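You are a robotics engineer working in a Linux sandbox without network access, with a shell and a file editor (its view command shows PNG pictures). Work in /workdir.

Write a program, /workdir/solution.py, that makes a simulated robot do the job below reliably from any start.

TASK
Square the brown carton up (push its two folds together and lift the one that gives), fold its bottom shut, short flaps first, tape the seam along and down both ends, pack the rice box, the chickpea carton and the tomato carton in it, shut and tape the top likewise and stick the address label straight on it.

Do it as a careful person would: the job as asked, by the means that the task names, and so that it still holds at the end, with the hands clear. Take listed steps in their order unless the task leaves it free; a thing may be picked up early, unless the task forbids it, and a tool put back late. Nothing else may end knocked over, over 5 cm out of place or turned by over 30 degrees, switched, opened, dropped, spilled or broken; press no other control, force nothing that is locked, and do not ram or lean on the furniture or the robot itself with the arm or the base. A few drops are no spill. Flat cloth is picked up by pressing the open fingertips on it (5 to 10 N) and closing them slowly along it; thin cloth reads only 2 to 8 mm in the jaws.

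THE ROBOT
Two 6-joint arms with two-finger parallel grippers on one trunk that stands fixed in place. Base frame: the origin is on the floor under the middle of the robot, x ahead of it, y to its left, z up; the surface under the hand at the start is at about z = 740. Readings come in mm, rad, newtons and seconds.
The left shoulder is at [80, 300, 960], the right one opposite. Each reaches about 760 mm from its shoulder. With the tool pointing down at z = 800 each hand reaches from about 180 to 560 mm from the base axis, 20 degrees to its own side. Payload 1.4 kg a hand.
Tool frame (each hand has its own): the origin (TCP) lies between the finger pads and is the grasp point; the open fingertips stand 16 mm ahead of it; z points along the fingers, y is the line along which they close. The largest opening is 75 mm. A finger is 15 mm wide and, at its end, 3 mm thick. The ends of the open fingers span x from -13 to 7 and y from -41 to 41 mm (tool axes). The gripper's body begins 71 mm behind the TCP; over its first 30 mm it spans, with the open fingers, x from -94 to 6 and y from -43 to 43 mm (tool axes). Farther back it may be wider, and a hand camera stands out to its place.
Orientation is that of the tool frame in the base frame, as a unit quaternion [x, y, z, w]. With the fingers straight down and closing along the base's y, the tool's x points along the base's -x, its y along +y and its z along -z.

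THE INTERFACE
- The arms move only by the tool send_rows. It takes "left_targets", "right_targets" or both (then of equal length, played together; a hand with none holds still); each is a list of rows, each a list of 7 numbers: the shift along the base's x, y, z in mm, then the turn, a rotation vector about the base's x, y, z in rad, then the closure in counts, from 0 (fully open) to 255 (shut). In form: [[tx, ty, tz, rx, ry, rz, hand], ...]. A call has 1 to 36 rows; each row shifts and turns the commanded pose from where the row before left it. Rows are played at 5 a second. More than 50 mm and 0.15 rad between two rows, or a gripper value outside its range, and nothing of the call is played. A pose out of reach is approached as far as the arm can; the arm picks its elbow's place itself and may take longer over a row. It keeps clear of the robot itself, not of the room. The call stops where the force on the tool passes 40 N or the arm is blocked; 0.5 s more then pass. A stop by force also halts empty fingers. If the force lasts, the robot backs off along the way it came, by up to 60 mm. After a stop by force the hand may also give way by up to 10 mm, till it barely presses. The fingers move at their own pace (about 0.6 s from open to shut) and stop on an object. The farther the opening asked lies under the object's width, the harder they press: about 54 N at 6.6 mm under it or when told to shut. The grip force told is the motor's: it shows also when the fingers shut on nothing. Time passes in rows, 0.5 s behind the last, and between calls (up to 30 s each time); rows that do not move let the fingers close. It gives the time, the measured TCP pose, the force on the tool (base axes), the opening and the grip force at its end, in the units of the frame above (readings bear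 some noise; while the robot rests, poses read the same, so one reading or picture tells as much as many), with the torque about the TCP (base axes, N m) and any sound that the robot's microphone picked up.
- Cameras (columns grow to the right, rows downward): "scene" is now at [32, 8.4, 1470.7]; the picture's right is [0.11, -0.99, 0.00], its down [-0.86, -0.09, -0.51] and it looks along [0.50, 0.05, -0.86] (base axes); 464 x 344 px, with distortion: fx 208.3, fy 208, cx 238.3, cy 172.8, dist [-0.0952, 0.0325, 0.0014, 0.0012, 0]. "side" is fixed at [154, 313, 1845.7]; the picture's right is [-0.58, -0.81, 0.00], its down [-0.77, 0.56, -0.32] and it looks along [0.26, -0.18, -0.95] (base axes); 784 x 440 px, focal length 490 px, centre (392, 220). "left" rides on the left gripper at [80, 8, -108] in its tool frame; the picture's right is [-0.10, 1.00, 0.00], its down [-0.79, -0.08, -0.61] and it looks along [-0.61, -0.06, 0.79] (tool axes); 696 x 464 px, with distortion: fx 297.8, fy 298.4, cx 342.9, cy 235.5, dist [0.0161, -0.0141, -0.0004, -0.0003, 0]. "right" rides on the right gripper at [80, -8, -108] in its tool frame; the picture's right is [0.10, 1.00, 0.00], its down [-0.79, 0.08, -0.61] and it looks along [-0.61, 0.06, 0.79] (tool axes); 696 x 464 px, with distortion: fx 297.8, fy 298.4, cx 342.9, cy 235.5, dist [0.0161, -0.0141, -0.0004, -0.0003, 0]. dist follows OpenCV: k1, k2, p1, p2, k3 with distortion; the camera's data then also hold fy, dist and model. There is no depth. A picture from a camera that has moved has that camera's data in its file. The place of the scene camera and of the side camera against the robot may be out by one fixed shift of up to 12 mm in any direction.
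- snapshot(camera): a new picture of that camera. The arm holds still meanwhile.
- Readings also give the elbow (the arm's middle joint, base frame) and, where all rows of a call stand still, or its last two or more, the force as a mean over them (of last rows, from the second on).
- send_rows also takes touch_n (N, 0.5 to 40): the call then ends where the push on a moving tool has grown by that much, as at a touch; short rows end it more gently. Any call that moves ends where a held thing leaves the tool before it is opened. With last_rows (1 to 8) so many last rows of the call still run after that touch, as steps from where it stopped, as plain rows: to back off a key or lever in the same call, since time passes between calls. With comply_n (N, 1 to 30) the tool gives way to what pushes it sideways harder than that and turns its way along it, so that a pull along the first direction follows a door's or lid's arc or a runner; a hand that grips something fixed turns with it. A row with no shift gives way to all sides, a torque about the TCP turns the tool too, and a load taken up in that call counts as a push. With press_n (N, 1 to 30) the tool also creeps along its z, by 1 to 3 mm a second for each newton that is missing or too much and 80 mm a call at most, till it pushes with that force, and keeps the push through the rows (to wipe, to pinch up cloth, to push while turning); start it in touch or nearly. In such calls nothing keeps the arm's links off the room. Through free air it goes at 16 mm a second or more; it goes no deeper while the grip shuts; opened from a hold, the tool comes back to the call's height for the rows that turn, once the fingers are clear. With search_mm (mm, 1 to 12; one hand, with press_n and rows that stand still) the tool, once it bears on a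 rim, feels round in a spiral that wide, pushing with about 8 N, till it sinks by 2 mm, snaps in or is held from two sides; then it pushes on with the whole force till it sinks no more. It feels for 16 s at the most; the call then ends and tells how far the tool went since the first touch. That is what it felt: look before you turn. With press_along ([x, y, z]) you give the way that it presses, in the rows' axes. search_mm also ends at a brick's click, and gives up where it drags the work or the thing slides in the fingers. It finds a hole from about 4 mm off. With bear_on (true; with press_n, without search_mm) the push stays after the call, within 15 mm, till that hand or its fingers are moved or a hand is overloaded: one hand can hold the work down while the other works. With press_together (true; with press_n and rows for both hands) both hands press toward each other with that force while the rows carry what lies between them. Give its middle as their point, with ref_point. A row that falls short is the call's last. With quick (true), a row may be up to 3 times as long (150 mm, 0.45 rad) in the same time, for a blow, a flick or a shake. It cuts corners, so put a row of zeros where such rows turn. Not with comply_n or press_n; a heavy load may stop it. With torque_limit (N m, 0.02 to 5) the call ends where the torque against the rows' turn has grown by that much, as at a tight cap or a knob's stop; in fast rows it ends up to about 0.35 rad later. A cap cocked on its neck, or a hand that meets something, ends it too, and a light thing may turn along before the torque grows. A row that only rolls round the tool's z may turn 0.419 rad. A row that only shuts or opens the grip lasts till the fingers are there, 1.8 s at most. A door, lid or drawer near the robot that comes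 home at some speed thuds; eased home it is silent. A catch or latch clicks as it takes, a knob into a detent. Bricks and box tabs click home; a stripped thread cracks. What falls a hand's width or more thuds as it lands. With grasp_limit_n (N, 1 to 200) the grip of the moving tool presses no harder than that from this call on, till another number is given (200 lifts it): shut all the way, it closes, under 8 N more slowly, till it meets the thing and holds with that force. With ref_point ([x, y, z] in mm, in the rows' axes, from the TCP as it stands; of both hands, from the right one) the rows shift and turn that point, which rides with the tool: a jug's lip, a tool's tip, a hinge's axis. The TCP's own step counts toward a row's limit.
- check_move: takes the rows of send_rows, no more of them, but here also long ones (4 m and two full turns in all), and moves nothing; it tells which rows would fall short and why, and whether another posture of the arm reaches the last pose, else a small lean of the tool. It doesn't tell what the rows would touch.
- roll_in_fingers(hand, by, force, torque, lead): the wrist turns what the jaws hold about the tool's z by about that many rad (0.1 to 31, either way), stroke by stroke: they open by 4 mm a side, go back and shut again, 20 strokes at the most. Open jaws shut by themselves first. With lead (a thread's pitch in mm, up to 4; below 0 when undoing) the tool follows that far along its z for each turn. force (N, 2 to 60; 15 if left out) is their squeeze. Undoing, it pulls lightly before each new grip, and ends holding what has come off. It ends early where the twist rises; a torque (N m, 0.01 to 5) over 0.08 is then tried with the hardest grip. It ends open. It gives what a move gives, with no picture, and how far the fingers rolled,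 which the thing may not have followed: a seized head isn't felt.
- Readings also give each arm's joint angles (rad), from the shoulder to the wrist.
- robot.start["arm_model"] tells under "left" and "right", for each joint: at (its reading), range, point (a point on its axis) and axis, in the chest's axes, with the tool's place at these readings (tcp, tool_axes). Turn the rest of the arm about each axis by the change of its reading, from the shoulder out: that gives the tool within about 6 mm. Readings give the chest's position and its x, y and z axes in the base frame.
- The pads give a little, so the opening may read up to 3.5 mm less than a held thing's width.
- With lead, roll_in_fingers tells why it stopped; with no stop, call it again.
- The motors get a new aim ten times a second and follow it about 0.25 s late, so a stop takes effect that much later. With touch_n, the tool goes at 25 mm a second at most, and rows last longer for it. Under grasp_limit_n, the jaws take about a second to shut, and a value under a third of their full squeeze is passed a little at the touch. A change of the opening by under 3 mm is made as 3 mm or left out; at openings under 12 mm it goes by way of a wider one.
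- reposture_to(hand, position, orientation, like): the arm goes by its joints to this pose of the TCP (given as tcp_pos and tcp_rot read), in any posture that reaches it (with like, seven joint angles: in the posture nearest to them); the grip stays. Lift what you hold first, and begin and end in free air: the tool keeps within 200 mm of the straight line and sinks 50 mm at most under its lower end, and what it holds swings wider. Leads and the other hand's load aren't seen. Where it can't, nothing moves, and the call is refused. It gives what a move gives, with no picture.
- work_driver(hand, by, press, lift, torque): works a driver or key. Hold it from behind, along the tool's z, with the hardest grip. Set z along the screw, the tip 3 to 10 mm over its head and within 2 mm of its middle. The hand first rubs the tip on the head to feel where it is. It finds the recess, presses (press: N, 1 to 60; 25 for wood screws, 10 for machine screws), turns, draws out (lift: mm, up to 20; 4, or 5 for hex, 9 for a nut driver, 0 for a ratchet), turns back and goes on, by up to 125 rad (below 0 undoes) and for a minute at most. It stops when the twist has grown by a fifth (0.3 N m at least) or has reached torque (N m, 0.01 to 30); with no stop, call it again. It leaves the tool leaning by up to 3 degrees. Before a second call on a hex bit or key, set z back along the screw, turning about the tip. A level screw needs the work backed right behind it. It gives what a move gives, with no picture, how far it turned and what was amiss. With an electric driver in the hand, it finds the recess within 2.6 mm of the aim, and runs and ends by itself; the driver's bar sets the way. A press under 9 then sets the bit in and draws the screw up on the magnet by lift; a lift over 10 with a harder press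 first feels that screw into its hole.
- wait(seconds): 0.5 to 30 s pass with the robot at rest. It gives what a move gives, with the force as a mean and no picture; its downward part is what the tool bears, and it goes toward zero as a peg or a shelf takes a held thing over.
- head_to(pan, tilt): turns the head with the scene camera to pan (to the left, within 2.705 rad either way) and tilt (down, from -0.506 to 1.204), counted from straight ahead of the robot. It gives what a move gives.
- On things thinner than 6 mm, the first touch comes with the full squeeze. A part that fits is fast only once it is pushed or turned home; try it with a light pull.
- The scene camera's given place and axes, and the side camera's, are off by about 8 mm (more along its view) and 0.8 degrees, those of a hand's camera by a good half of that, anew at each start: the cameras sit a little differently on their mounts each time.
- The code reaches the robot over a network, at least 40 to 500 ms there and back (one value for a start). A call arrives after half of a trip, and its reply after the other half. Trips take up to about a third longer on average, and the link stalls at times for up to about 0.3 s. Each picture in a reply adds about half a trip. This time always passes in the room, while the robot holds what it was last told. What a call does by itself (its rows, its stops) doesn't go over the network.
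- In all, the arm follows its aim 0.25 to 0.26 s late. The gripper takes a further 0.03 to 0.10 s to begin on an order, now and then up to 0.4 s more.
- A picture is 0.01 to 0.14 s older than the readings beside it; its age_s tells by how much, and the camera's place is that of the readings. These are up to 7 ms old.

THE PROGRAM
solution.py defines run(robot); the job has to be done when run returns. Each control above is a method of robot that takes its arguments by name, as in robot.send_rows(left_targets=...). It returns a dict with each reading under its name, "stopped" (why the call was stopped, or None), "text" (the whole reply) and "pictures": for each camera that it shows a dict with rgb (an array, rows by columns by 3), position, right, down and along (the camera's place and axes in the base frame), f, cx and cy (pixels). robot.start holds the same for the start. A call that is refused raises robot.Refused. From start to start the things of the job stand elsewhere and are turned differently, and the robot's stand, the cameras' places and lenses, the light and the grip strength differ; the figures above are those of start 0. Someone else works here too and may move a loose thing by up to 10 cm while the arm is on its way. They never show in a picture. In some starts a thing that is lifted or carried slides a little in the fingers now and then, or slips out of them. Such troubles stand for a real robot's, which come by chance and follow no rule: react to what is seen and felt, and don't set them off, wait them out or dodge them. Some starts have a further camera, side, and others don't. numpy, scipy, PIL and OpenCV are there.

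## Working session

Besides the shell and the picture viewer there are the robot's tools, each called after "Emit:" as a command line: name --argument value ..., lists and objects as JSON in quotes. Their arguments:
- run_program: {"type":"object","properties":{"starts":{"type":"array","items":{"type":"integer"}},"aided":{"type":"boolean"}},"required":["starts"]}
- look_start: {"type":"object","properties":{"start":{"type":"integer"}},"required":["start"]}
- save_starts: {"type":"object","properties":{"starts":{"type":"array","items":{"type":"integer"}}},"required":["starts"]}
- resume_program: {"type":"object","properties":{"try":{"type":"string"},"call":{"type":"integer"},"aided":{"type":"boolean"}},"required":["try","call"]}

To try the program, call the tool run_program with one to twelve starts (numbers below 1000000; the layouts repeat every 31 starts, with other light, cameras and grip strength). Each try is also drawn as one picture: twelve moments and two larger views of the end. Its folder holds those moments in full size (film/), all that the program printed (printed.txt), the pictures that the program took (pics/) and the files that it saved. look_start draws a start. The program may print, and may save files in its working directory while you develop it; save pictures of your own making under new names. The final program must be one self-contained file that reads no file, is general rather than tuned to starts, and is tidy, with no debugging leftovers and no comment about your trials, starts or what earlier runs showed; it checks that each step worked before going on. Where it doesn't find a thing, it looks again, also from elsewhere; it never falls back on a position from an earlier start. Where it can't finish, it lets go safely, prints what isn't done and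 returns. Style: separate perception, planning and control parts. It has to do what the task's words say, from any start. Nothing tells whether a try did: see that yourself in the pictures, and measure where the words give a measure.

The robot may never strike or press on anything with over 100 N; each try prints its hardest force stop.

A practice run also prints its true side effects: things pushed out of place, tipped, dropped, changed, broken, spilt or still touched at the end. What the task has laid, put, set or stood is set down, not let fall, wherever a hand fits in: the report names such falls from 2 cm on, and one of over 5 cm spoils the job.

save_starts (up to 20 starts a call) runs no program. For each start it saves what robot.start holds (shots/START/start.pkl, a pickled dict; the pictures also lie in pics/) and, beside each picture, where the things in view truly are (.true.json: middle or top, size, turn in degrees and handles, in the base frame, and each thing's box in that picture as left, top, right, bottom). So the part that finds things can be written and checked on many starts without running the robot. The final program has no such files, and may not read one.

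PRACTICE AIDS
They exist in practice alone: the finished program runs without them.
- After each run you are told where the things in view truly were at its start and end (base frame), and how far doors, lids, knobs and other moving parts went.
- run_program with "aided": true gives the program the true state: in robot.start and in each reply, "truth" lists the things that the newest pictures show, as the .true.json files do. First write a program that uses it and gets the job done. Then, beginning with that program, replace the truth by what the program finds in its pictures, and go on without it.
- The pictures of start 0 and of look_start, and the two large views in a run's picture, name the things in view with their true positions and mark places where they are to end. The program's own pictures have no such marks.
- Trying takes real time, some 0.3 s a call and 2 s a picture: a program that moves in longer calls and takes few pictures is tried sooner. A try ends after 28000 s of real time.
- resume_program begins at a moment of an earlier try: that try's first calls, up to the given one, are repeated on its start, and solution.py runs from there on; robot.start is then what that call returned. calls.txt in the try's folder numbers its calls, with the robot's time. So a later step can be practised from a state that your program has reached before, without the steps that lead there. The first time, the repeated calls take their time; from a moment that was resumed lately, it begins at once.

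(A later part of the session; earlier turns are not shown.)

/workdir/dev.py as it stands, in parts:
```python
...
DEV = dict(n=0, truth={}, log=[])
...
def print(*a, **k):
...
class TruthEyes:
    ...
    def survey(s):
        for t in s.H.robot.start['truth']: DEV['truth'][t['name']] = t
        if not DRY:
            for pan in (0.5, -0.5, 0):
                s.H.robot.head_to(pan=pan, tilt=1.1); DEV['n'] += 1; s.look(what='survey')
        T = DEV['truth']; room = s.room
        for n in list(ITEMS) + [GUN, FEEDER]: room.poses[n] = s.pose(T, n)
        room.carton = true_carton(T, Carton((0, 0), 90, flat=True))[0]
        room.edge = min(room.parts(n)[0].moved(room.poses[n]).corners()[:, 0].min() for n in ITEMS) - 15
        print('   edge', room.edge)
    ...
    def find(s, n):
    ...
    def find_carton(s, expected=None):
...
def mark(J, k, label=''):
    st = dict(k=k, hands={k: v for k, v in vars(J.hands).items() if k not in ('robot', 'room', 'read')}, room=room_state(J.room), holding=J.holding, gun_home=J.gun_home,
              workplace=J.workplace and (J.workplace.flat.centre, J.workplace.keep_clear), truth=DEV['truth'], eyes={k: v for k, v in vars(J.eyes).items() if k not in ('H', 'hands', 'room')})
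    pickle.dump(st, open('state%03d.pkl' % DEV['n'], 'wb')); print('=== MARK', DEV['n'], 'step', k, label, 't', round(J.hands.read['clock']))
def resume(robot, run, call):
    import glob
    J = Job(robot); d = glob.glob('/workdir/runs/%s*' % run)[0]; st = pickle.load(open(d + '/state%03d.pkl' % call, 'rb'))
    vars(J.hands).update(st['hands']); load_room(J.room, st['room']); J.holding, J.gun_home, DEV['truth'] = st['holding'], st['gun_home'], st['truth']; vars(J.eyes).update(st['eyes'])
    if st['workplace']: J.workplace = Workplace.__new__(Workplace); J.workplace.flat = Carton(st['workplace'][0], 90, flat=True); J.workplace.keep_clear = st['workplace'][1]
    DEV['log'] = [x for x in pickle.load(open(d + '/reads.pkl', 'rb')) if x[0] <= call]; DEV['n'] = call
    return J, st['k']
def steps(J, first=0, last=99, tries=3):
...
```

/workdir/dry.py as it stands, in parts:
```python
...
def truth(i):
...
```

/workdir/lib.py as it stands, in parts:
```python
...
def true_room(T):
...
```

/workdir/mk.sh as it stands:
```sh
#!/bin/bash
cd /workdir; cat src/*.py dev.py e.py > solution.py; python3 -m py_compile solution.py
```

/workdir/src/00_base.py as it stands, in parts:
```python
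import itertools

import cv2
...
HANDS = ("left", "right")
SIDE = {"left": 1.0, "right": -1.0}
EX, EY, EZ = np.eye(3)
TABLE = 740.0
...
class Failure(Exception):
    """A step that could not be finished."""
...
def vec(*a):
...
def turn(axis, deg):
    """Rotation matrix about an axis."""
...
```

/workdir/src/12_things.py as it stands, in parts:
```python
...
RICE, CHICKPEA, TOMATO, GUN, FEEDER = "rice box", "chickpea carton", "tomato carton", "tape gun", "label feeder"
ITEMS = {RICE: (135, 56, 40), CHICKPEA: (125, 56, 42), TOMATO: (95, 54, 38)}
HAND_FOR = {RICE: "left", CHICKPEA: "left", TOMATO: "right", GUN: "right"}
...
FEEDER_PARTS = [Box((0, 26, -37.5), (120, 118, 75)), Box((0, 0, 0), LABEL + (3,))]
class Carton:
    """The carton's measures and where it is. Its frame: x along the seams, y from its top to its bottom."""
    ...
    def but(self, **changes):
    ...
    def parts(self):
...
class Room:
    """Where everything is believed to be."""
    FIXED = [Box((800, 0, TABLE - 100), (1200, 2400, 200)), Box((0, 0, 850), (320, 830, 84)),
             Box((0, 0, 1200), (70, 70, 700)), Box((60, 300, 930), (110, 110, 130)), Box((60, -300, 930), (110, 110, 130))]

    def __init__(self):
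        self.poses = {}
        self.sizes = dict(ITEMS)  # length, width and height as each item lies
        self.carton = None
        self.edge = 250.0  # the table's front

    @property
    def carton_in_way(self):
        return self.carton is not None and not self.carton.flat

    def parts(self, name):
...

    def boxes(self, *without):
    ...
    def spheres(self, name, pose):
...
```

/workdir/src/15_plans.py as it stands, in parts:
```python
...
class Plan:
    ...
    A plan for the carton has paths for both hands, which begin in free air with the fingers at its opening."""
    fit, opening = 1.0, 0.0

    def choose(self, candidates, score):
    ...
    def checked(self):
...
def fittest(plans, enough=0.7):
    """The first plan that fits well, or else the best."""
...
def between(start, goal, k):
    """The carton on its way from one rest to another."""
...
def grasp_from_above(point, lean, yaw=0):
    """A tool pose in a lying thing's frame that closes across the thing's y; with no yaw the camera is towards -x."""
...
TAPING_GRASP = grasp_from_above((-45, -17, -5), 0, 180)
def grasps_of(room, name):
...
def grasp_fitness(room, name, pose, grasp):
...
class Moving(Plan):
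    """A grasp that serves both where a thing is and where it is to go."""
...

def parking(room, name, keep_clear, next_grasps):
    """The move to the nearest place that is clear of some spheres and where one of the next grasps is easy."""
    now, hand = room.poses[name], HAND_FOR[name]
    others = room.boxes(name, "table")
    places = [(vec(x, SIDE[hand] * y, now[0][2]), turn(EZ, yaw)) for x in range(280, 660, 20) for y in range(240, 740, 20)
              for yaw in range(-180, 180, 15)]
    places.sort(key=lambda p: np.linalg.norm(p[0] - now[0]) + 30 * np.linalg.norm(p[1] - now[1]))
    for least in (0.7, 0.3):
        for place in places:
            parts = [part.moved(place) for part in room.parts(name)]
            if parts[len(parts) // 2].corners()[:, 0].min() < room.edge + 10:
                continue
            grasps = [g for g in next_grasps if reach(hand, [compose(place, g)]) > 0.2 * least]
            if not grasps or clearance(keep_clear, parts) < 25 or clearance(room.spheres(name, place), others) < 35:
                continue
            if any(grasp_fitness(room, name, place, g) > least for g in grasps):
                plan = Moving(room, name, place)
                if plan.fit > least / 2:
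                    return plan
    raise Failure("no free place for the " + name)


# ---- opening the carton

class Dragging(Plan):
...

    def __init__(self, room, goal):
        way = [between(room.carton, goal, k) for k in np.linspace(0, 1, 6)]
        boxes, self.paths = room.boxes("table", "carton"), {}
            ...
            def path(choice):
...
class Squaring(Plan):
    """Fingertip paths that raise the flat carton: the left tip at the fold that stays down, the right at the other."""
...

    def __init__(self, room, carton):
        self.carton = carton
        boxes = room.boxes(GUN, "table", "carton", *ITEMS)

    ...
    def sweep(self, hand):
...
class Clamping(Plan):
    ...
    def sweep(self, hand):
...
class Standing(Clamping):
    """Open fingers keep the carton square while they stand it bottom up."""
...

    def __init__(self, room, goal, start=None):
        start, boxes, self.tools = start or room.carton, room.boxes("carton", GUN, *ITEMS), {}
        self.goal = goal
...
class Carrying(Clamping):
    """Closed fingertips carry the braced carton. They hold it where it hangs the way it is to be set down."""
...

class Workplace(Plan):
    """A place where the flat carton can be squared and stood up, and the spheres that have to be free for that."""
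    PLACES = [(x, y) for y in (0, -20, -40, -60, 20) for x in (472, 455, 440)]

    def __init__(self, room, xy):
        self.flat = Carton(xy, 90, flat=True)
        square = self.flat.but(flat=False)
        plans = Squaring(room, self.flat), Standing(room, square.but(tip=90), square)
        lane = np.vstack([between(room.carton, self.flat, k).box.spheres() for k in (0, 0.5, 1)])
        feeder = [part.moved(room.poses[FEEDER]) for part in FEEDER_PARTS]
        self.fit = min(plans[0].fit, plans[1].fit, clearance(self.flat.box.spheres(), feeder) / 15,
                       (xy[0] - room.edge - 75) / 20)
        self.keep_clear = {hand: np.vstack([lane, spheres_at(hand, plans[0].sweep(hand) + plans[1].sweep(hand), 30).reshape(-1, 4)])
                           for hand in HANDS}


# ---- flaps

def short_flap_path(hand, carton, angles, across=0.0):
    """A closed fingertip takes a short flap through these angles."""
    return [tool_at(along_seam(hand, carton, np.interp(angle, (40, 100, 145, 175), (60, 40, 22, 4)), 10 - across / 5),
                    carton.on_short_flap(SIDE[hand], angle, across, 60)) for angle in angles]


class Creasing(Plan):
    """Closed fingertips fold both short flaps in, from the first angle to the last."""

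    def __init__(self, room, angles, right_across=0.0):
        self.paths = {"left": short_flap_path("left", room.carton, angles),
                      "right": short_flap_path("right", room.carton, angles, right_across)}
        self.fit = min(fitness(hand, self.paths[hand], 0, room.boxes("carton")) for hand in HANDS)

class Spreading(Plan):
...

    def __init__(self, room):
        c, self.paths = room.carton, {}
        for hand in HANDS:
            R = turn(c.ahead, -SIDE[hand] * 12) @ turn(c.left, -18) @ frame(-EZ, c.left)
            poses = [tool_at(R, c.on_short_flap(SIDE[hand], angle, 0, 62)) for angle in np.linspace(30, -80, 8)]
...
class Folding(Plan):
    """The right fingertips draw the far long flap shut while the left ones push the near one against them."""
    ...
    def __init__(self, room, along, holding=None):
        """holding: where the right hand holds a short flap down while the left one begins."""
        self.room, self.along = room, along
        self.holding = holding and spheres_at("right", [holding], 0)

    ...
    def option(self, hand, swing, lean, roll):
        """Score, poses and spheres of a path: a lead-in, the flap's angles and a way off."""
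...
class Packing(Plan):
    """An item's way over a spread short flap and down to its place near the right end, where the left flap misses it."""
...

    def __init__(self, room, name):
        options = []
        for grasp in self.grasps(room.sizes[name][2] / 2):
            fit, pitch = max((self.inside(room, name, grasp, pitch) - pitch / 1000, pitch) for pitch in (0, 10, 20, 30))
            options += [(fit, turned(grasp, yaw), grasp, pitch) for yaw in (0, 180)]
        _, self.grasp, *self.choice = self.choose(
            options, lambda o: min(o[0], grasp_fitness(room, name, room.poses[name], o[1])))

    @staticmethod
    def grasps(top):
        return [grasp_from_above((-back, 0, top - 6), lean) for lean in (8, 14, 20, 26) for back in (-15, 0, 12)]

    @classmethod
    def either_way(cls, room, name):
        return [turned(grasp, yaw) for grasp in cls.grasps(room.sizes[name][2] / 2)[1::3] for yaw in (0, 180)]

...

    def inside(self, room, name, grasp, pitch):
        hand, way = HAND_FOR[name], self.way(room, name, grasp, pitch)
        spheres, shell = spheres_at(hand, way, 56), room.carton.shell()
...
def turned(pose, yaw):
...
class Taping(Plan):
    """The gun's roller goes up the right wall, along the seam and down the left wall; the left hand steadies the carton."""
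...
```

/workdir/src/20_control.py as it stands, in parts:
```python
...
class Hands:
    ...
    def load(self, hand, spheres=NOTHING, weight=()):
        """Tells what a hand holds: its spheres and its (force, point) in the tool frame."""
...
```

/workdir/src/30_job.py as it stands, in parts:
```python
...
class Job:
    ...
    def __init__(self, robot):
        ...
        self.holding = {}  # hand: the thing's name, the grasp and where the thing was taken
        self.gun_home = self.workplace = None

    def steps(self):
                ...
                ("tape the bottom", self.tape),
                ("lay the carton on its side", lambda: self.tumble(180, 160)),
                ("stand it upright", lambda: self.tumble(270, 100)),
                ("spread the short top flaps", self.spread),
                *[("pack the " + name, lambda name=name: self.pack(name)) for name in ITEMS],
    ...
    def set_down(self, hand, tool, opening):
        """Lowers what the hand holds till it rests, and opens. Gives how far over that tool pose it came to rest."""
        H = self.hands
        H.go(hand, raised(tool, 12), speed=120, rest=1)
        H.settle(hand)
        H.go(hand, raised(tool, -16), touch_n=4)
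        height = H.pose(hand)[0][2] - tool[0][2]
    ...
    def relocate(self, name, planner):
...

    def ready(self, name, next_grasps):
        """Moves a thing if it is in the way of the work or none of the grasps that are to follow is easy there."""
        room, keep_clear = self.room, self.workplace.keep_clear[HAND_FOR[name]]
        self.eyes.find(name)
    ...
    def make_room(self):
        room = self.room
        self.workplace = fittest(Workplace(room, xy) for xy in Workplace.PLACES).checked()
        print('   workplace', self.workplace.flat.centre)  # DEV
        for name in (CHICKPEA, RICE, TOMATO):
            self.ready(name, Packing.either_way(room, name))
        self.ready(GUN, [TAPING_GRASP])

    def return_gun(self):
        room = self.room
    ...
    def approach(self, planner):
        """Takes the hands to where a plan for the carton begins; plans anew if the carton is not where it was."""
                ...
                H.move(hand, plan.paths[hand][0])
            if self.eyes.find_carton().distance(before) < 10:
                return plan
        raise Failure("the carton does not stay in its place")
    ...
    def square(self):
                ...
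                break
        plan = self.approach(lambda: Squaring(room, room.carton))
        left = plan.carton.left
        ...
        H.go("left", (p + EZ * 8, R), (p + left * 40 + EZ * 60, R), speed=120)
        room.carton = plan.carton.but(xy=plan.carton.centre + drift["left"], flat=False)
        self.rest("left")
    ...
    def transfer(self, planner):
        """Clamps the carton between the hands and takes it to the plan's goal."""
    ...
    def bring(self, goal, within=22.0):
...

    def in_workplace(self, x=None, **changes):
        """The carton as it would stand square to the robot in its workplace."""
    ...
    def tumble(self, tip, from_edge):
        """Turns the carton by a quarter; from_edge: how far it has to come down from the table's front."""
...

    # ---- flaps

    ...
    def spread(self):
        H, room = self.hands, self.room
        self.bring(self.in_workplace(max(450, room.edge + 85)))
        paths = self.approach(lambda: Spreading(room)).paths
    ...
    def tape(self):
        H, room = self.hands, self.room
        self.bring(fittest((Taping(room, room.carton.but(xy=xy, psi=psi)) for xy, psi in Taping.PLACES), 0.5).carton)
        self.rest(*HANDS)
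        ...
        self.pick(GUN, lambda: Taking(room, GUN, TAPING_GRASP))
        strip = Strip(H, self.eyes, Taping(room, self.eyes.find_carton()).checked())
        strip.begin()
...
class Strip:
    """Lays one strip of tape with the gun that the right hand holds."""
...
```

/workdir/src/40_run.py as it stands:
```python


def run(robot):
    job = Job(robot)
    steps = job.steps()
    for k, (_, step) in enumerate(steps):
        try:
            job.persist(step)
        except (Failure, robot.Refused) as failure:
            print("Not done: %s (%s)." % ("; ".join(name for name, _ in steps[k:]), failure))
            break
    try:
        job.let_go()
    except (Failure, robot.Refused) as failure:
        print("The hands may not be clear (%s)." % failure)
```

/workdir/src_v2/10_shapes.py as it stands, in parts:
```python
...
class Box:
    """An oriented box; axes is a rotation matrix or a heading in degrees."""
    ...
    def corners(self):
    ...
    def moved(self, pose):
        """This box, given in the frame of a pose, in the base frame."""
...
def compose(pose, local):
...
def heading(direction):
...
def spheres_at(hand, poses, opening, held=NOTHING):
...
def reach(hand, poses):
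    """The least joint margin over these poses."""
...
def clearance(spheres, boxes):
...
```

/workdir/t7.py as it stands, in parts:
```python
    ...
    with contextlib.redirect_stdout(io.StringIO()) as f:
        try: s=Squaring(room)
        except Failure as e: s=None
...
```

```bash
cd /workdir && python3 - <<'E'
p='src/00_base.py'; s=open(p).read()
s=s.replace("import itertools\n","import copy\nimport itertools\n"); open(p,'w').write(s)
p='src/12_things.py'; s=open(p).read()
s=s.replace('''    @property
    def carton_in_way''','''    def imagined(self, carton):
        """The room as it would be with that carton."""
        room = copy.copy(self)
        room.carton = carton
        return room

    @property
    def carton_in_way''')
open(p,'w').write(s)
p='src/15_plans.py'; s=open(p).read()
i=s.index('class Workplace'); j=s.index('# ---- flaps')
s=s[:i]+'''class Workplace(Plan):
    """A place where the flat carton can be squared and stood up, and the spheres that have to be free for that."""
    PLACES = [(x, y) for y in (0, -12, 12, -24) for x in (472, 455, 440, 420, 400, 380)]

    def __init__(self, room, xy):
        self.flat = Carton(xy, 90, flat=True)
        square = self.flat.but(flat=False)
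        plans = Squaring(room.imagined(self.flat)), Standing(room.imagined(square), square.but(tip=90))
        lane = np.vstack([between(room.carton, self.flat, k).box.spheres() for k in (0, 0.5, 1)])
        feeder = [part.moved(room.poses[FEEDER]) for part in FEEDER_PARTS]
        self.fit = min(plans[0].fit, plans[1].fit, clearance(lane, feeder) / 15 + 0.5, (xy[0] - room.edge - 70) / 20)
        self.keep_clear = {hand: np.vstack([lane, spheres_at(hand, plans[0].sweep(hand) + plans[1].sweep(hand), 30).reshape(-1, 4)])
                           for hand in HANDS}


class Turning(Plan):
    """Where the carton stands bottom up, lies on its side and stands upright when it is turned over in two quarters."""
    PLACES = [(x, y) for y in (0, -30, -60, -90) for x in (500, 480, 460, 440, 520, 540)]

    def __init__(self, room, xy):
        x, y = xy
        self.first = room.carton.but(xy=(max(x - 45, room.edge + 80), y), psi=90, tip=90)
        self.side = self.first.but(xy=xy, tip=180)
        self.upright = self.first.but(xy=(x - 50, y), tip=270)
        self.fit = (x - room.edge - 140) / 20
        for start, goal in ((self.first, self.side), (self.side.but(xy=(x + 15, y)), self.upright), (room.carton, self.first)):
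            if self.fit > 0:
                self.fit = min(self.fit, Carrying(room.imagined(start), goal).fit)


'''+s[j:]
s=s.replace('''    def __init__(self, room, carton):
        self.carton = carton
        boxes = room.boxes(GUN''','''    def __init__(self, room):
        self.carton = room.carton
        boxes = room.boxes(GUN''')
s=s.replace('''    def __init__(self, room, goal, start=None):
        start, boxes, self.tools = start or room.carton, room''','''    def __init__(self, room, goal):
        start, boxes, self.tools = room.carton, room''')
s=s.replace('''    def __init__(self, room, carton):
        self.room, self.carton = room, carton
''','''    def __init__(self, room):
        self.room, self.carton = room, room.carton
''')
s=s.replace('''    fit, opening = 1.0, 0.0
''','''    fit, opening = 1.0, 0.0
''')
s=s.replace('''        self.room, self.along = room, along
''','''        self.room, self.carton, self.along = room, room.carton, along
''')
s=s.replace('''        c, self.paths = room.carton, {}
        for hand in HANDS:
            R = turn(c.ahead''','''        c, self.carton, self.paths = room.carton, room.carton, {}
        for hand in HANDS:
            R = turn(c.ahead''')
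open(p,'w').write(s)
p='src/30_job.py'; s=open(p).read()
s=s.replace("Squaring(room, room.carton)","Squaring(room)")
s=s.replace("fittest(Workplace(room, xy) for xy in Workplace.PLACES).checked()","fittest((Workplace(room, xy) for xy in Workplace.PLACES), 0.55).checked()")
i=s.index('    def in_workplace'); j=s.index('    # ---- flaps')
s=s[:i]+'''    def bring_for(self, planner, places, enough):
        """Leaves the carton where it is if a plan fits there, or else brings it to the first place where one does."""
        room = self.room
        cartons = [room.carton] + [room.carton.but(xy=xy, psi=psi) for xy, psi in places if xy[0] > room.edge + 65]
        self.bring(fittest((planner(room.imagined(carton)) for carton in cartons), enough).carton)

    def stand(self):
        self.transfer(lambda: Standing(self.room, self.workplace.flat.but(flat=False, tip=90)))

    def turn_over(self):
        room = self.room
        if room.carton.tip == 90:
            self.turning = fittest((Turning(room, xy) for xy in Turning.PLACES), 0.55).checked()
            self.bring(self.turning.first, 30)
            self.transfer(lambda: Carrying(room, self.turning.side))
        if room.carton.tip == 180:
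            self.transfer(lambda: Carrying(room, self.turning.upright))

'''+s[j:]
s=s.replace('''                ("lay the carton on its side", lambda: self.tumble(180, 160)),
                ("stand it upright", lambda: self.tumble(270, 100)),
''','''                ("turn the carton over", self.turn_over),
''')
s=s.replace("self.gun_home = self.workplace = None","self.gun_home = self.workplace = self.turning = None")
s=s.replace('''        H = self.hands
        paths = self.approach(lambda: Folding(self.room, -65)).paths
''','''        H = self.hands
        self.bring_for(lambda room: Folding(room, -65), [((x, 0), 90) for x in (465, 440, 490)], 0.45)
        paths = self.approach(lambda: Folding(self.room, -65)).paths
''')
s=s.replace("self.bring(self.in_workplace(max(450, room.edge + 85)))","self.bring(room.carton.but(xy=(max(450, room.edge + 70), 0), psi=90))")
s=s.replace("self.bring(fittest((Taping(room, room.carton.but(xy=xy, psi=psi)) for xy, psi in Taping.PLACES), 0.5).carton)","self.bring_for(Taping, Taping.PLACES, 0.5)")
s=s.replace("        strip = Strip(H, self.eyes, Taping(room, self.eyes.find_carton()).checked())","        self.eyes.find_carton()\n        strip = Strip(H, self.eyes, Taping(room).checked())")
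open(p,'w').write(s)
p='dev.py'; s=open(p).read()
s=s.replace("room.edge = min(room.parts(n)[0].moved(room.poses[n]).corners()[:, 0].min() for n in ITEMS) - 15","room.edge = float(min(EDGES, key=lambda e: np.linalg.norm(room.poses[FEEDER][0][:2] - e[:2]))[2])")
s=s.replace("TNAME = ","""EDGES = np.array([(545,368,235),(552,356,228),(528,469,284),(583,406,332),(570,358,288),(659,227,276),(680,339,320),(583,266,280),(649,341,324),(689,317,300),(538,325,228),(592,394,268),(608,245,296),(734,218,378),(542,345,276),(584,454,284),(577,229,228),(618,220,270),(504,272,288),(570,258,272),(658,221,268),(635,267,268),(674,339,336),(639,257,304),(606,314,270),(520,308,240),(564,332,232),(571,268,276),(669,275,328),(620,358,328),(629,171,284)])
TNAME = """)
open(p,'w').write(s)
E
./mk.sh; ./dryall.sh 1 3 6 13 16 18 21 22 25 29 8 10 19 27
```

```text
1 step ['16'] ['228'] ['[380.   0. 747.]'] moves 3 []  []
3 step ['16'] ['332'] ['[420.   0. 747.]'] moves 3 ['Packing0.13']  []
6 step ['16'] ['320'] ['[472.   0. 747.]'] moves 3 []  []
13 step ['1'] ['378'] ['[472.   0. 747.]'] moves 2 [] ["Failure('no free place for the tape gun')"] []
16 step ['16'] ['228'] ['[420.   0. 747.]'] moves 3 []  []
18 step ['16'] ['288'] ['[380.  12. 747.]'] moves 4 ['Workplace0.05', 'Moving0.39', 'Squaring0.25', 'Standing0.05', 'Carrying0.19', 'Carrying0.26']  ["67 {'left feeder': (-10, 30)}", "68 {'left feeder': (-10, 0)}"]
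21 step ['1'] ['268'] ['[472.   0. 747.]'] moves 0 [] ["Failure('no free place for the chickpea carton')"] []
22 step ['16'] ['336'] ['[472.   0. 747.]'] moves 4 ['Moving0.37']  []
25 step ['16'] ['240'] ['[380.  12. 747.]'] moves 3 ['Workplace0.3', 'Standing0.3']  []
29 step ['16'] ['328'] ['[455.   0. 747.]'] moves 3 ['Packing0.37']  []
8 step ['16'] ['324'] ['[472.   0. 747.]'] moves 4 []  []
10 step ['16'] ['228'] ['[380.   0. 747.]'] moves 4 []  []
19 step ['16'] ['272'] ['[420.   0. 747.]'] moves 3 []  []
27 step ['16'] ['276'] ['[420.   0. 747.]'] moves 3 ['Standing0.38']  []
```

```bash
cd /workdir && cat > t24.py <<'E'
from lib import *
for i,edge in ((18,288),(25,240)):
    room=true_room(truth(i)); room.edge=edge; out=[]
    for psi in (80,85,90,95,100,105,110):
        best=[]
        for x in (370,400,430):
            for y in (-60,-30,0,30,60,90):
                flat=Carton((x,y),psi,flat=True); sq=flat.but(flat=False)
                a=Standing(room.imagined(sq),sq.but(tip=90)).fit
                best.append((round(a,2),x,y))
        best.sort(reverse=True); a,x,y=best[0]
        print(i,psi,best[:3],round(Squaring(room.imagined(Carton((x,y),psi,flat=True))).fit,2))
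E
python3 t24.py; F="grep -v -e picture log.txt" python3 dry.py 18 | grep -n -B6 -A1 "^ 67 t" | cut -c1-150
cat > t25.py <<'E'
from lib import *
T=truth(21); room=true_room(T); room.edge=268
print([round(grasp_fitness(room,CHICKPEA,room.poses[CHICKPEA],g),2) for g in grasps_of(room,CHICKPEA)],T[CHICKPEA]['centre'],T[CHICKPEA]['yaw'],T[RICE]['centre'])
print([round(reach('left',[compose(room.poses[CHICKPEA],g)]),2) for g in grasps_of(room,CHICKPEA)])
T=truth(13); room=true_room(T); room.edge=378
print([round(grasp_fitness(room,GUN,room.poses[GUN],g),2) for g in grasps_of(room,GUN)],T['red tape gun']['centre'],T[TOMATO]['centre'])
E
python3 t25.py
```

```text
18 80 [(np.float64(-0.06), 430, -60), (np.float64(-0.14), 400, -60), (np.float64(-0.16), 400, -30)] 1.0
18 85 [(np.float64(0.14), 370, -60), (np.float64(0.06), 400, -60), (np.float64(-0.1), 430, -30)] 1.0
18 90 [(np.float64(0.38), 370, 30), (np.float64(0.35), 370, 0), (np.float64(0.06), 400, -30)] 0.47
18 95 [(np.float64(0.48), 370, 30), (np.float64(0.45), 370, 60), (np.float64(0.44), 370, 0)] 1.0
18 100 [(np.float64(0.47), 400, 60), (np.float64(0.46), 370, 60), (np.float64(0.45), 370, 90)] 0.39
18 105 [(np.float64(0.34), 370, 90), (np.float64(0.23), 400, 90), (np.float64(-0.29), 430, 90)] 1.0
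18 110 [(np.float64(-0.88), 370, 90), (np.float64(-1.42), 400, 90), (np.float64(-1.58), 370, 60)] 0.88
25 80 [(np.float64(-0.06), 430, -60), (np.float64(-0.14), 400, -60), (np.float64(-0.16), 400, -30)] 1.0
25 85 [(np.float64(0.14), 370, -60), (np.float64(0.13), 400, -60), (np.float64(0.08), 430, -60)] 1.0
25 90 [(np.float64(0.53), 370, 0), (np.float64(0.43), 370, 30), (np.float64(0.37), 370, -30)] 1.0
25 95 [(np.float64(0.5), 400, 30), (np.float64(0.48), 370, 30), (np.float64(0.45), 370, 60)] 0.88
25 100 [(np.float64(0.47), 400, 60), (np.float64(0.46), 370, 60), (np.float64(0.45), 370, 90)] 1.0
25 105 [(np.float64(0.34), 370, 90), (np.float64(0.23), 400, 90), (np.float64(-0.29), 430, 90)] 1.0
25 110 [(np.float64(-0.88), 370, 90), (np.float64(-1.42), 400, 90), (np.float64(-1.58), 370, 60)] 0.88
82- 63 t112.1 | r [381 -100 969] e[0. 0. 0.] r[0 0 0] F[0 1 1] o5.0 
83-=== MARK 63 step 3 stand it bottom up t 112
84-    plan Standing 0.05
85- 64 t116.6 | l [377 217 849] e[0. 0. 0.] r[0 0 0] F[0 0 0] o60.0 
86- 65 t120.5 | r [377 -137 849] e[0. 0. 0.] r[0 0 0] F[0 1 1] o60.0 
87- 66 t121.8 | l [377 187 849] e[0. 0. 0.] r[0 0 0] F[0 0 0] o60.0 | r [377 -107 849] e[0. 0. 0.] r[0 0 0] F[0 1 1] o60.0 
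88: 67 t128.5 | l [401 159 874] e[0. 0. 0.] r[0 0 0] F[0 0 0] o60.0 | r [401 -135 874] e[0. 0. 0.] r[0 0 0] F[0 1 1] o60.0 
89- 68 t130.2 | l [401 189 878] e[0. 0. 0.] r[0 0 0] F[0 0 0] o60.0 | r [401 -165 878] e[0. 0. 0.] r[0 0 0] F[0 1 1] o60.0 
[np.float64(0.09), np.float64(-4.25), np.float64(0.1), np.float64(-4.36), np.float64(0.11), np.float64(-4.49), np.float64(0.11), np.float64(-4.63)] [481.0, 252.0, 761.0] 6.0 [429.0, 337.0, 760.0]
[np.float64(0.76), np.float64(-0.85), np.float64(1.05), np.float64(-0.87), np.float64(1.15), np.float64(-0.9), np.float64(0.94), np.float64(-0.93)]
[1.0, 1.0, 1.0] [584.0, -359.0, 769.0] [520.0, -559.0, 759.0]
```

```bash
cd /workdir && python3 - <<'E'
p='src/15_plans.py'; s=open(p).read()
i=s.index('def parking('); j=s.index('# ---- opening the carton')
s=s[:i]+'''def parking(room, name, keep_clear, next_grasps):
    """The move to the nearest place that is clear of some spheres; if it can be, where one of the next grasps is easy."""
    now, hand = room.poses[name], HAND_FOR[name]
    others = room.boxes(name, "table")
    taking = max(grasp_fitness(room, name, now, grasp) for grasp in grasps_of(room, name))
    places = [(vec(x, SIDE[hand] * y, now[0][2]), turn(EZ, yaw)) for x in range(280, 660, 20) for y in range(240, 740, 20)
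              for yaw in range(-180, 180, 15)]
    places.sort(key=lambda p: np.linalg.norm(p[0] - now[0]) + 30 * np.linalg.norm(p[1] - now[1]))
    for least, wanted in ((0.7, next_grasps), (0.3, next_grasps), (0.3, grasps_of(room, name))):
        for place in places:
            parts = [part.moved(place) for part in room.parts(name)]
            if parts[len(parts) // 2].corners()[:, 0].min() < room.edge + 10:
                continue
            grasps = [g for g in wanted if reach(hand, [compose(place, g)]) > 0.2 * least]
            if not grasps or clearance(keep_clear, parts) < 25 or clearance(room.spheres(name, place), others) < 35:
                continue
            if any(grasp_fitness(room, name, place, g) > least for g in grasps):
                plan = Moving(room, name, place)
                if plan.fit > min(least, taking) / 2:
                    return plan
    raise Failure("no free place for the " + name)


'''+s[j:]
i=s.index('class Workplace'); j=s.index('class Turning')
s=s[:i]+'''class Workplace(Plan):
    """A place where the flat carton can be squared and stood up, and the spheres that have to be free for that."""
    PLACES = [((x, y), psi) for y, psi in ((0, 90), (25, 95), (55, 100), (-20, 90)) for x in (472, 455, 440, 420, 400, 380)]
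    ZONE = Box((480, -70, TABLE + 22), (300, 540, 44)).spheres()  # stays free for the squared carton

    def __init__(self, room, xy, psi):
        self.flat = Carton(xy, psi, flat=True)
        side, standing = self.flat.but(flat=False), self.flat.but(flat=False, tip=90)
        plans = Squaring(room.imagined(self.flat)), Standing(room.imagined(side), standing)
        lane = np.vstack([between(room.carton, self.flat, k).box.spheres() for k in (0, 0.5, 1)])
        feeder = [part.moved(room.poses[FEEDER]) for part in FEEDER_PARTS]
        self.fit = min(plans[0].fit, plans[1].fit, Creasing(room.imagined(standing), (-22, 90, 174)).fit,
                       clearance(lane, feeder) / 15 + 0.5, (xy[0] - room.edge - 70) / 20)
        sweeps = {hand: spheres_at(hand, plans[0].sweep(hand) + plans[1].sweep(hand), 30).reshape(-1, 4) for hand in HANDS}
        self.keep_clear = np.vstack([self.ZONE, lane, *sweeps.values()])


'''+s[j:]
open(p,'w').write(s)
p='src/30_job.py'; s=open(p).read()
s=s.replace("(Workplace(room, xy) for xy in Workplace.PLACES), 0.55)","(Workplace(room, *place) for place in Workplace.PLACES), 0.5)")
s=s.replace("room, keep_clear = self.room, self.workplace.keep_clear[HAND_FOR[name]]","room = self.room\n        keep_clear = self.workplace.keep_clear if room.carton.flat else Workplace.ZONE")
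s=s.replace("print('   workplace', self.workplace.flat.centre)","print('   workplace', np.append(self.workplace.flat.centre[:2], self.workplace.flat.psi))")
s=s.replace('''        room.carton = plan.carton.but(xy=plan.carton.centre + drift["left"], flat=False)''','''        room.carton = plan.carton.but(flat=False)''')
open(p,'w').write(s)
p='dev.py'; s=open(p).read()
s=s.replace("(J.workplace.flat.centre, J.workplace.keep_clear)","(J.workplace.flat.centre, J.workplace.keep_clear, J.workplace.flat.psi)").replace("Carton(st['workplace'][0], 90, flat=True)","Carton(st['workplace'][0], st['workplace'][2], flat=True)")
open(p,'w').write(s)
E
./mk.sh; ./dryall.sh
```

```text
0 step ['16'] ['235'] ['[380.   0.  90.]'] moves 3 []  []
1 step ['16'] ['228'] ['[380.   0.  90.]'] moves 3 []  []
2 step ['16'] ['284'] ['[472.   0.  90.]'] moves 3 []  []
3 step ['11'] ['332'] ['[440.   0.  90.]'] moves 2 ['Packing-0.47'] ["Failure('no way found for packing')"] []
4 step ['16'] ['288'] ['[400.   0.  90.]'] moves 4 []  []
5 step ['16'] ['276'] ['[472.   0.  90.]'] moves 3 []  []
6 step ['16'] ['320'] ['[472.   0.  90.]'] moves 3 []  []
7 step ['16'] ['280'] ['[440.   0.  90.]'] moves 3 []  []
8 step ['16'] ['324'] ['[472.   0.  90.]'] moves 4 []  []
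9 step ['16'] ['300'] ['[472.   0.  90.]'] moves 3 []  []
10 step ['16'] ['228'] ['[400.  25.  95.]'] moves 3 []  []
11 step ['16'] ['268'] ['[440.   0.  90.]'] moves 3 []  []
12 step ['16'] ['296'] ['[455.   0.  90.]'] moves 3 []  []
13 step ['6'] ['378'] ['[472.   0.  90.]'] moves 4 ['Taking-3.14'] ["Failure('no way found for taking')"] []
14 step ['16'] ['276'] ['[380.   0.  90.]'] moves 4 ['Packing0.21']  []
15 step ['16'] ['284'] ['[472.   0.  90.]'] moves 3 []  []
16 step ['16'] ['228'] ['[420.   0.  90.]'] moves 3 []  []
17 step ['16'] ['270'] ['[472.   0.  90.]'] moves 3 []  []
18 step ['16'] ['288'] ['[380.  25.  95.]'] moves 4 ['Moving0.39', 'Carrying0.26']  []
19 step ['16'] ['272'] ['[420.   0.  90.]'] moves 3 []  []
20 step ['16'] ['268'] ['[472.   0.  90.]'] moves 3 []  []
21 step ['16'] ['268'] ['[472.   0.  90.]'] moves 3 ['Moving0.11']  []
22 step ['16'] ['336'] ['[472.   0.  90.]'] moves 4 ['Moving0.37']  []
23 step ['16'] ['304'] ['[472.   0.  90.]'] moves 3 []  []
24 step ['16'] ['270'] ['[455.   0.  90.]'] moves 2 []  []
25 step ['16'] ['240'] ['[400.  25.  95.]'] moves 4 ['Moving0.23']  []
26 step ['16'] ['232'] ['[400.   0.  90.]'] moves 3 []  []
27 step ['16'] ['276'] ['[420.   0.  90.]'] moves 3 []  []
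28 step ['16'] ['328'] ['[472.   0.  90.]'] moves 2 []  []
29 step ['16'] ['328'] ['[455.   0.  90.]'] moves 3 ['Packing0.37']  []
30 step ['16'] ['284'] ['[455.   0.  90.]'] moves 4 []  []
```

```bash
cd /workdir && cat > t25.py <<'E'
from lib import *
T=truth(3); room=true_room(T); room.edge=332; room.carton=Carton((450,0),90,tip=270,shut=1,spread=40)
for n in ITEMS:
    print(n,T[n]['centre'],T[n]['yaw'])
    P=Packing(room,n); G=P.grasps(room.sizes[n][2]/2)
    print(np.round([max(P.inside(room,n,g,p) for p in (0,10,20,30)) for g in G],2).tolist())
    print(np.round([max(grasp_fitness(room,n,room.poses[n],turned(g,y)) for y in (0,180)) for g in G],2).tolist())
E
python3 t25.py;  F="grep -e plan -e MARK -e ' r .*o24' -e ' r .*o60' log.txt" python3 dry.py 13 | cut -c1-60 | tail -42 | tr '\n' ';' | sed 's/e\[[^;]*//g'
```

```text
rice box [457.0, 514.0, 760.0] -101.0
[-0.52, 0.09, 0.76, -0.49, 0.44, 0.84, 0.14, 0.97, 0.69, 0.81, 0.54, -0.18]
[1.0, 1.0, 1.0, 1.0, 1.0, 1.0, 1.0, 1.0, 1.0, 1.0, 1.0, 1.0]
chickpea carton [455.0, 362.0, 761.0] 11.0
[-0.82, -0.43, -0.38, -0.44, 0.2, 0.48, 0.22, 0.85, 0.77, 0.89, 0.59, -0.12]
[0.15, 0.38, 0.63, 0.47, 0.76, 1.0, 0.79, 1.0, 1.0, 1.0, 1.0, 1.0]
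tomato carton [554.0, -406.0, 759.0] 161.0
[0.89, 0.91, 0.85, 0.98, 0.49, -0.13, 0.3, -0.47, -1.08, -0.63, -1.37, -0.76]
[-0.5, 0.23, 0.81, 0.74, 1.0, 1.0, 1.0, 1.0, 1.0, 1.0, 1.0, 1.0]
 26 t 48.8 | r [502 -360 811] ; 27 t 50.3 | r [502 -360 766] ; 28 t 51.8 | r [502 -360 766] ; 29 t 53.1 | r [518 -362 846] ; 30 t 55.2 | r [511 -682 842] ; 31 t 56.5 | r [512 -682 789] ; 32 t 57.2 | r [499 -676 755] ; 33 t 58.5 | r [499 -676 755] ; 34 t 59.6 | r [498 -676 841] ; 35 t 61.9 | r [230 -520 990] ;=== MARK 35 step 2 square the carton t 62;    plan Dragging 0.97;    plan Squaring 1.0;=== MARK 63 step 3 stand it bottom up t 111;    plan Standing 0.64; 65 t119.7 | r [469 -177 829] ; 66 t121.0 | l [469 147 829] ; 67 t127.7 | l [473 147 874] ; 68 t129.4 | l [473 177 878] ;=== MARK 68 step 4 fold the short bottom flaps t 129;    plan Creasing 1.0;=== MARK 74 step 5 fold the long bottom flaps t 156;    plan Folding 0.73;=== MARK 78 step 6 tape the bottom t 169;    plan Carrying 1.0;    plan Moving 0.54; 86 t195.2 | r [498 -676 841] ; 87 t196.3 | r [498 -676 811] ; 88 t197.8 | r [498 -676 766] ; 89 t199.3 | r [498 -676 766] ; 90 t200.6 | r [511 -682 847] ; 91 t201.3 | r [511 -682 842] ; 92 t202.6 | r [512 -682 789] ; 93 t203.3 | r [499 -676 755] ; 94 t204.6 | r [499 -676 755] ; 95 t205.7 | r [498 -676 841] ; 96 t208.0 | r [230 -520 990] ;    plan Taking -3.14;    plan = planner().checked();22 {'left table': (-1, 3)};42 {'left table': (-5, 0), 'right table': (-5, 0)};calls 96 t 208.00000000000003;
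```

```bash
cd /workdir && python3 - <<'E'
p='src/15_plans.py'; s=open(p).read()
s=s.replace('''def parking(room, name, keep_clear, next_grasps):
    """The move to the nearest place that is clear of some spheres; if it can be, where one of the next grasps is easy."""
    now, hand = room.poses[name], HAND_FOR[name]
    others = room.boxes(name, "table")
''','''def parking(room, name, keep_clear, next_grasps):
    """The move to the nearest place that is clear of some spheres and where one of the next grasps is easy."""
    now, hand = room.poses[name], HAND_FOR[name]
    others = room.boxes(name, "table")
''')
s=s.replace("for least, wanted in ((0.7, next_grasps), (0.3, next_grasps), (0.3, grasps_of(room, name))):","for least in (0.7, 0.3):").replace("for g in wanted if","for g in next_grasps if")
open(p,'w').write(s)
p='src/12_things.py'; s=open(p).read()
s=s.replace('''    def imagined(self, carton):
        """The room as it would be with that carton."""
        room = copy.copy(self)
        room.carton = carton
''','''    def imagined(self, carton, *without):
        """The room as it would be with that carton and without the named things."""
        room = copy.copy(self)
        room.carton, room.poses = carton, {name: pose for name, pose in self.poses.items() if name not in without}
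''')
open(p,'w').write(s)
p='src/30_job.py'; s=open(p).read()
i=s.index('    def ready('); j=s.index('    def return_gun')
s=s[:i]+'''    def ready(self, name, keep_clear=Workplace.ZONE):
        """Moves a thing if it lies among the spheres that are to be kept clear, or if it cannot be taken as it is needed."""
        room = self.room
        self.eyes.find(name)
        pose, grasps = room.poses[name], [TAPING_GRASP] if name == GUN else Packing.either_way(room, name)
        if clearance(keep_clear, [part.moved(pose) for part in room.parts(name)]) < 12 or \\
                max(grasp_fitness(room, name, pose, grasp) for grasp in grasps) < 0.2:
            self.relocate(name, lambda: parking(room, name, keep_clear, grasps))

    def make_room(self):
        room = self.room
        self.workplace = fittest((Workplace(room, *place) for place in Workplace.PLACES), 0.5).checked()
        print('   workplace', np.append(self.workplace.flat.centre[:2], self.workplace.flat.psi))  # DEV
        keep_clear = self.workplace.keep_clear
        self.ready(CHICKPEA, keep_clear)
        self.ready(RICE, keep_clear)
        try:
            for_gun = parking(room, GUN, keep_clear, [TAPING_GRASP]).place
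        except Failure:
            for_gun = parking(room.imagined(room.carton, TOMATO), GUN, keep_clear, [TAPING_GRASP]).place
        self.ready(TOMATO, np.vstack([keep_clear, room.spheres(GUN, for_gun) + vec(0, 0, 0, 20)]))
        self.ready(GUN, keep_clear)

'''+s[j:]
s=s.replace("self.ready(name, Packing.either_way(room, name))","self.ready(name)").replace("self.ready(GUN, [TAPING_GRASP])","self.ready(GUN)")
open(p,'w').write(s)
E
./mk.sh; ./dryall.sh 13 3 22 8; python3 - <<'E'
from lib import *
import glob
st=pickle.load(open(sorted(glob.glob('/tmp/dry3/state*.pkl'),key=os.path.getmtime)[-1],'rb')); print(st['room']['carton'],{k:(v[0],round(heading(v[1][:,0]))) for k,v in st['room']['poses'].items()})
E
```

```text
13 step ['1'] ['378'] ['[472.   0.  90.]'] moves 2 [] ["Failure('no free place for the tomato carton')"] []
3 step ['11'] ['332'] ['[440.   0.  90.]'] moves 2 ['Packing-0.55'] ["Failure('no way found for packing')"] []
22 step ['16'] ['336'] ['[472.   0.  90.]'] moves 4 ['Moving0.37']  []
8 step ['16'] ['324'] ['[472.   0.  90.]'] moves 4 []  []
{'centre': array([450. ,   0. , 792.2]), 'psi': 90, 'tip': 270, 'flat': False, 'shut': 1, 'spread': 40.0, 'folded': False} {'label feeder': (array([583., 406., 815.]), -94), 'tomato carton': (array([ 620., -420.,  759.]), 165), 'tape gun': (array([ 460., -560.,  769.]), 30)}
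```

```bash
cd /workdir && python3 - <<'E'
p='src/15_plans.py'; s=open(p).read()
s=s.replace('''def parking(room, name, keep_clear, next_grasps):
    """The move to the nearest place that is clear of some spheres and where one of the next grasps is easy."""
    now, hand = room.poses[name], HAND_FOR[name]
''','''def working_grasps(room, name):
    """The grasps by which a thing can do its part."""
    if name == GUN:
        return [TAPING_GRASP]
    upright = room.imagined(Carton((450, 0), 90, tip=270, shut=1, spread=40.0))
    return [option[1] for option in Packing.options(upright, name) if option[0] > 0.65]


def parking(room, name, keep_clear, for_now=False):
    """The move to the nearest place that is clear of some spheres and where a working grasp is easy, or for now any."""
    now, hand, working = room.poses[name], HAND_FOR[name], working_grasps(room, name)
''')
s=s.replace("for least in (0.7, 0.3):","for least, wanted in [(0.7, working), (0.3, working)] + [(0.3, grasps_of(room, name))] * for_now:").replace("for g in next_grasps if","for g in wanted if")
i=s.index('    def __init__(self, room, name):\n        options = []'); j=s.index('    @classmethod\n    def way')
s=s[:i]+'''    def __init__(self, room, name):
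        _, self.grasp, *self.choice = self.choose(
            self.options(room, name), lambda o: min(o[0], grasp_fitness(room, name, room.poses[name], o[1])))

    @classmethod
    def options(cls, room, name):
        """For each grasp: its score in the carton, the grasp, the same with the item's ends not told apart, and a pitch."""
        for lean, back in itertools.product((8, 14, 20, 26), (-15, 0, 12)):
            grasp = grasp_from_above((-back, 0, room.sizes[name][2] / 2 - 6), lean)
            fit, pitch = max((cls.inside(room, name, grasp, pitch) - pitch / 1000, pitch) for pitch in (0, 10, 20, 30))
            yield from ((fit, turned(grasp, yaw), grasp, pitch) for yaw in (0, 180))

'''+s[j:]
s=s.replace('''    def inside(self, room, name, grasp, pitch):
        hand, way = HAND_FOR[name], self.way(''','''    @classmethod
    def inside(cls, room, name, grasp, pitch):
        hand, way = HAND_FOR[name], cls.way(''')
open(p,'w').write(s)
p='src/30_job.py'; s=open(p).read()
i=s.index('    def ready('); j=s.index('    def return_gun')
s=s[:i]+'''    def clear_away(self, name, keep_clear):
        room = self.room
        if clearance(keep_clear, [part.moved(room.poses[name]) for part in room.parts(name)]) < 12:
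            self.relocate(name, lambda: parking(room, name, keep_clear, for_now=True))

    def make_room(self):
        room = self.room
        self.workplace = fittest((Workplace(room, *place) for place in Workplace.PLACES), 0.5).checked()
        print('   workplace', np.append(self.workplace.flat.centre[:2], self.workplace.flat.psi))  # DEV
        keep_clear = self.workplace.keep_clear
        self.clear_away(CHICKPEA, keep_clear)
        self.clear_away(RICE, keep_clear)
        try:
            for_gun = parking(room, GUN, keep_clear).place
        except Failure:
            for_gun = parking(room.imagined(room.carton, TOMATO), GUN, keep_clear, for_now=True).place
        self.clear_away(TOMATO, np.vstack([keep_clear, room.spheres(GUN, for_gun) + vec(0, 0, 0, 20)]))
        self.clear_away(GUN, keep_clear)

    def ready(self, name):
        """Looks for a thing and, if it cannot be taken there as it is needed, lays it where it can."""
        room = self.room
        self.eyes.find(name)
        if max(grasp_fitness(room, name, room.poses[name], grasp) for grasp in working_grasps(room, name)) < 0.15:
            self.relocate(name, lambda: parking(room, name, Workplace.ZONE))

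'''+s[j:]
open(p,'w').write(s)
E
./mk.sh; ./dryall.sh 13 3 22 8 21 14 29 25 18 10
```

```text
13 step ['16'] ['378'] ['[472.   0.  90.]'] moves 6 ['Turning0.35', 'Carrying0.35', 'Moving0.24']  []
3 step ['16'] ['332'] ['[440.   0.  90.]'] moves 3 []  []
22 step ['16'] ['336'] ['[472.   0.  90.]'] moves 4 ['Moving0.37']  []
8 step ['16'] ['324'] ['[472.   0.  90.]'] moves 4 []  []
21 step ['16'] ['268'] ['[472.   0.  90.]'] moves 3 ['Moving0.11']  []
14 step ['16'] ['276'] ['[380.   0.  90.]'] moves 4 ['Packing0.16']  []
29 step ['16'] ['328'] ['[455.   0.  90.]'] moves 3 ['Packing0.37']  []
25 step ['16'] ['240'] ['[400.  25.  95.]'] moves 3 []  []
18 step ['16'] ['288'] ['[380.  25.  95.]'] moves 4 ['Moving0.39', 'Carrying0.26']  []
10 step ['16'] ['228'] ['[400.  25.  95.]'] moves 3 []  []
```

```bash
cd /workdir && df -h . | tail -1; du -sh runs
```

```text
/dev/vda        252G  3.4G   78G   5% /
1.4G	runs
```

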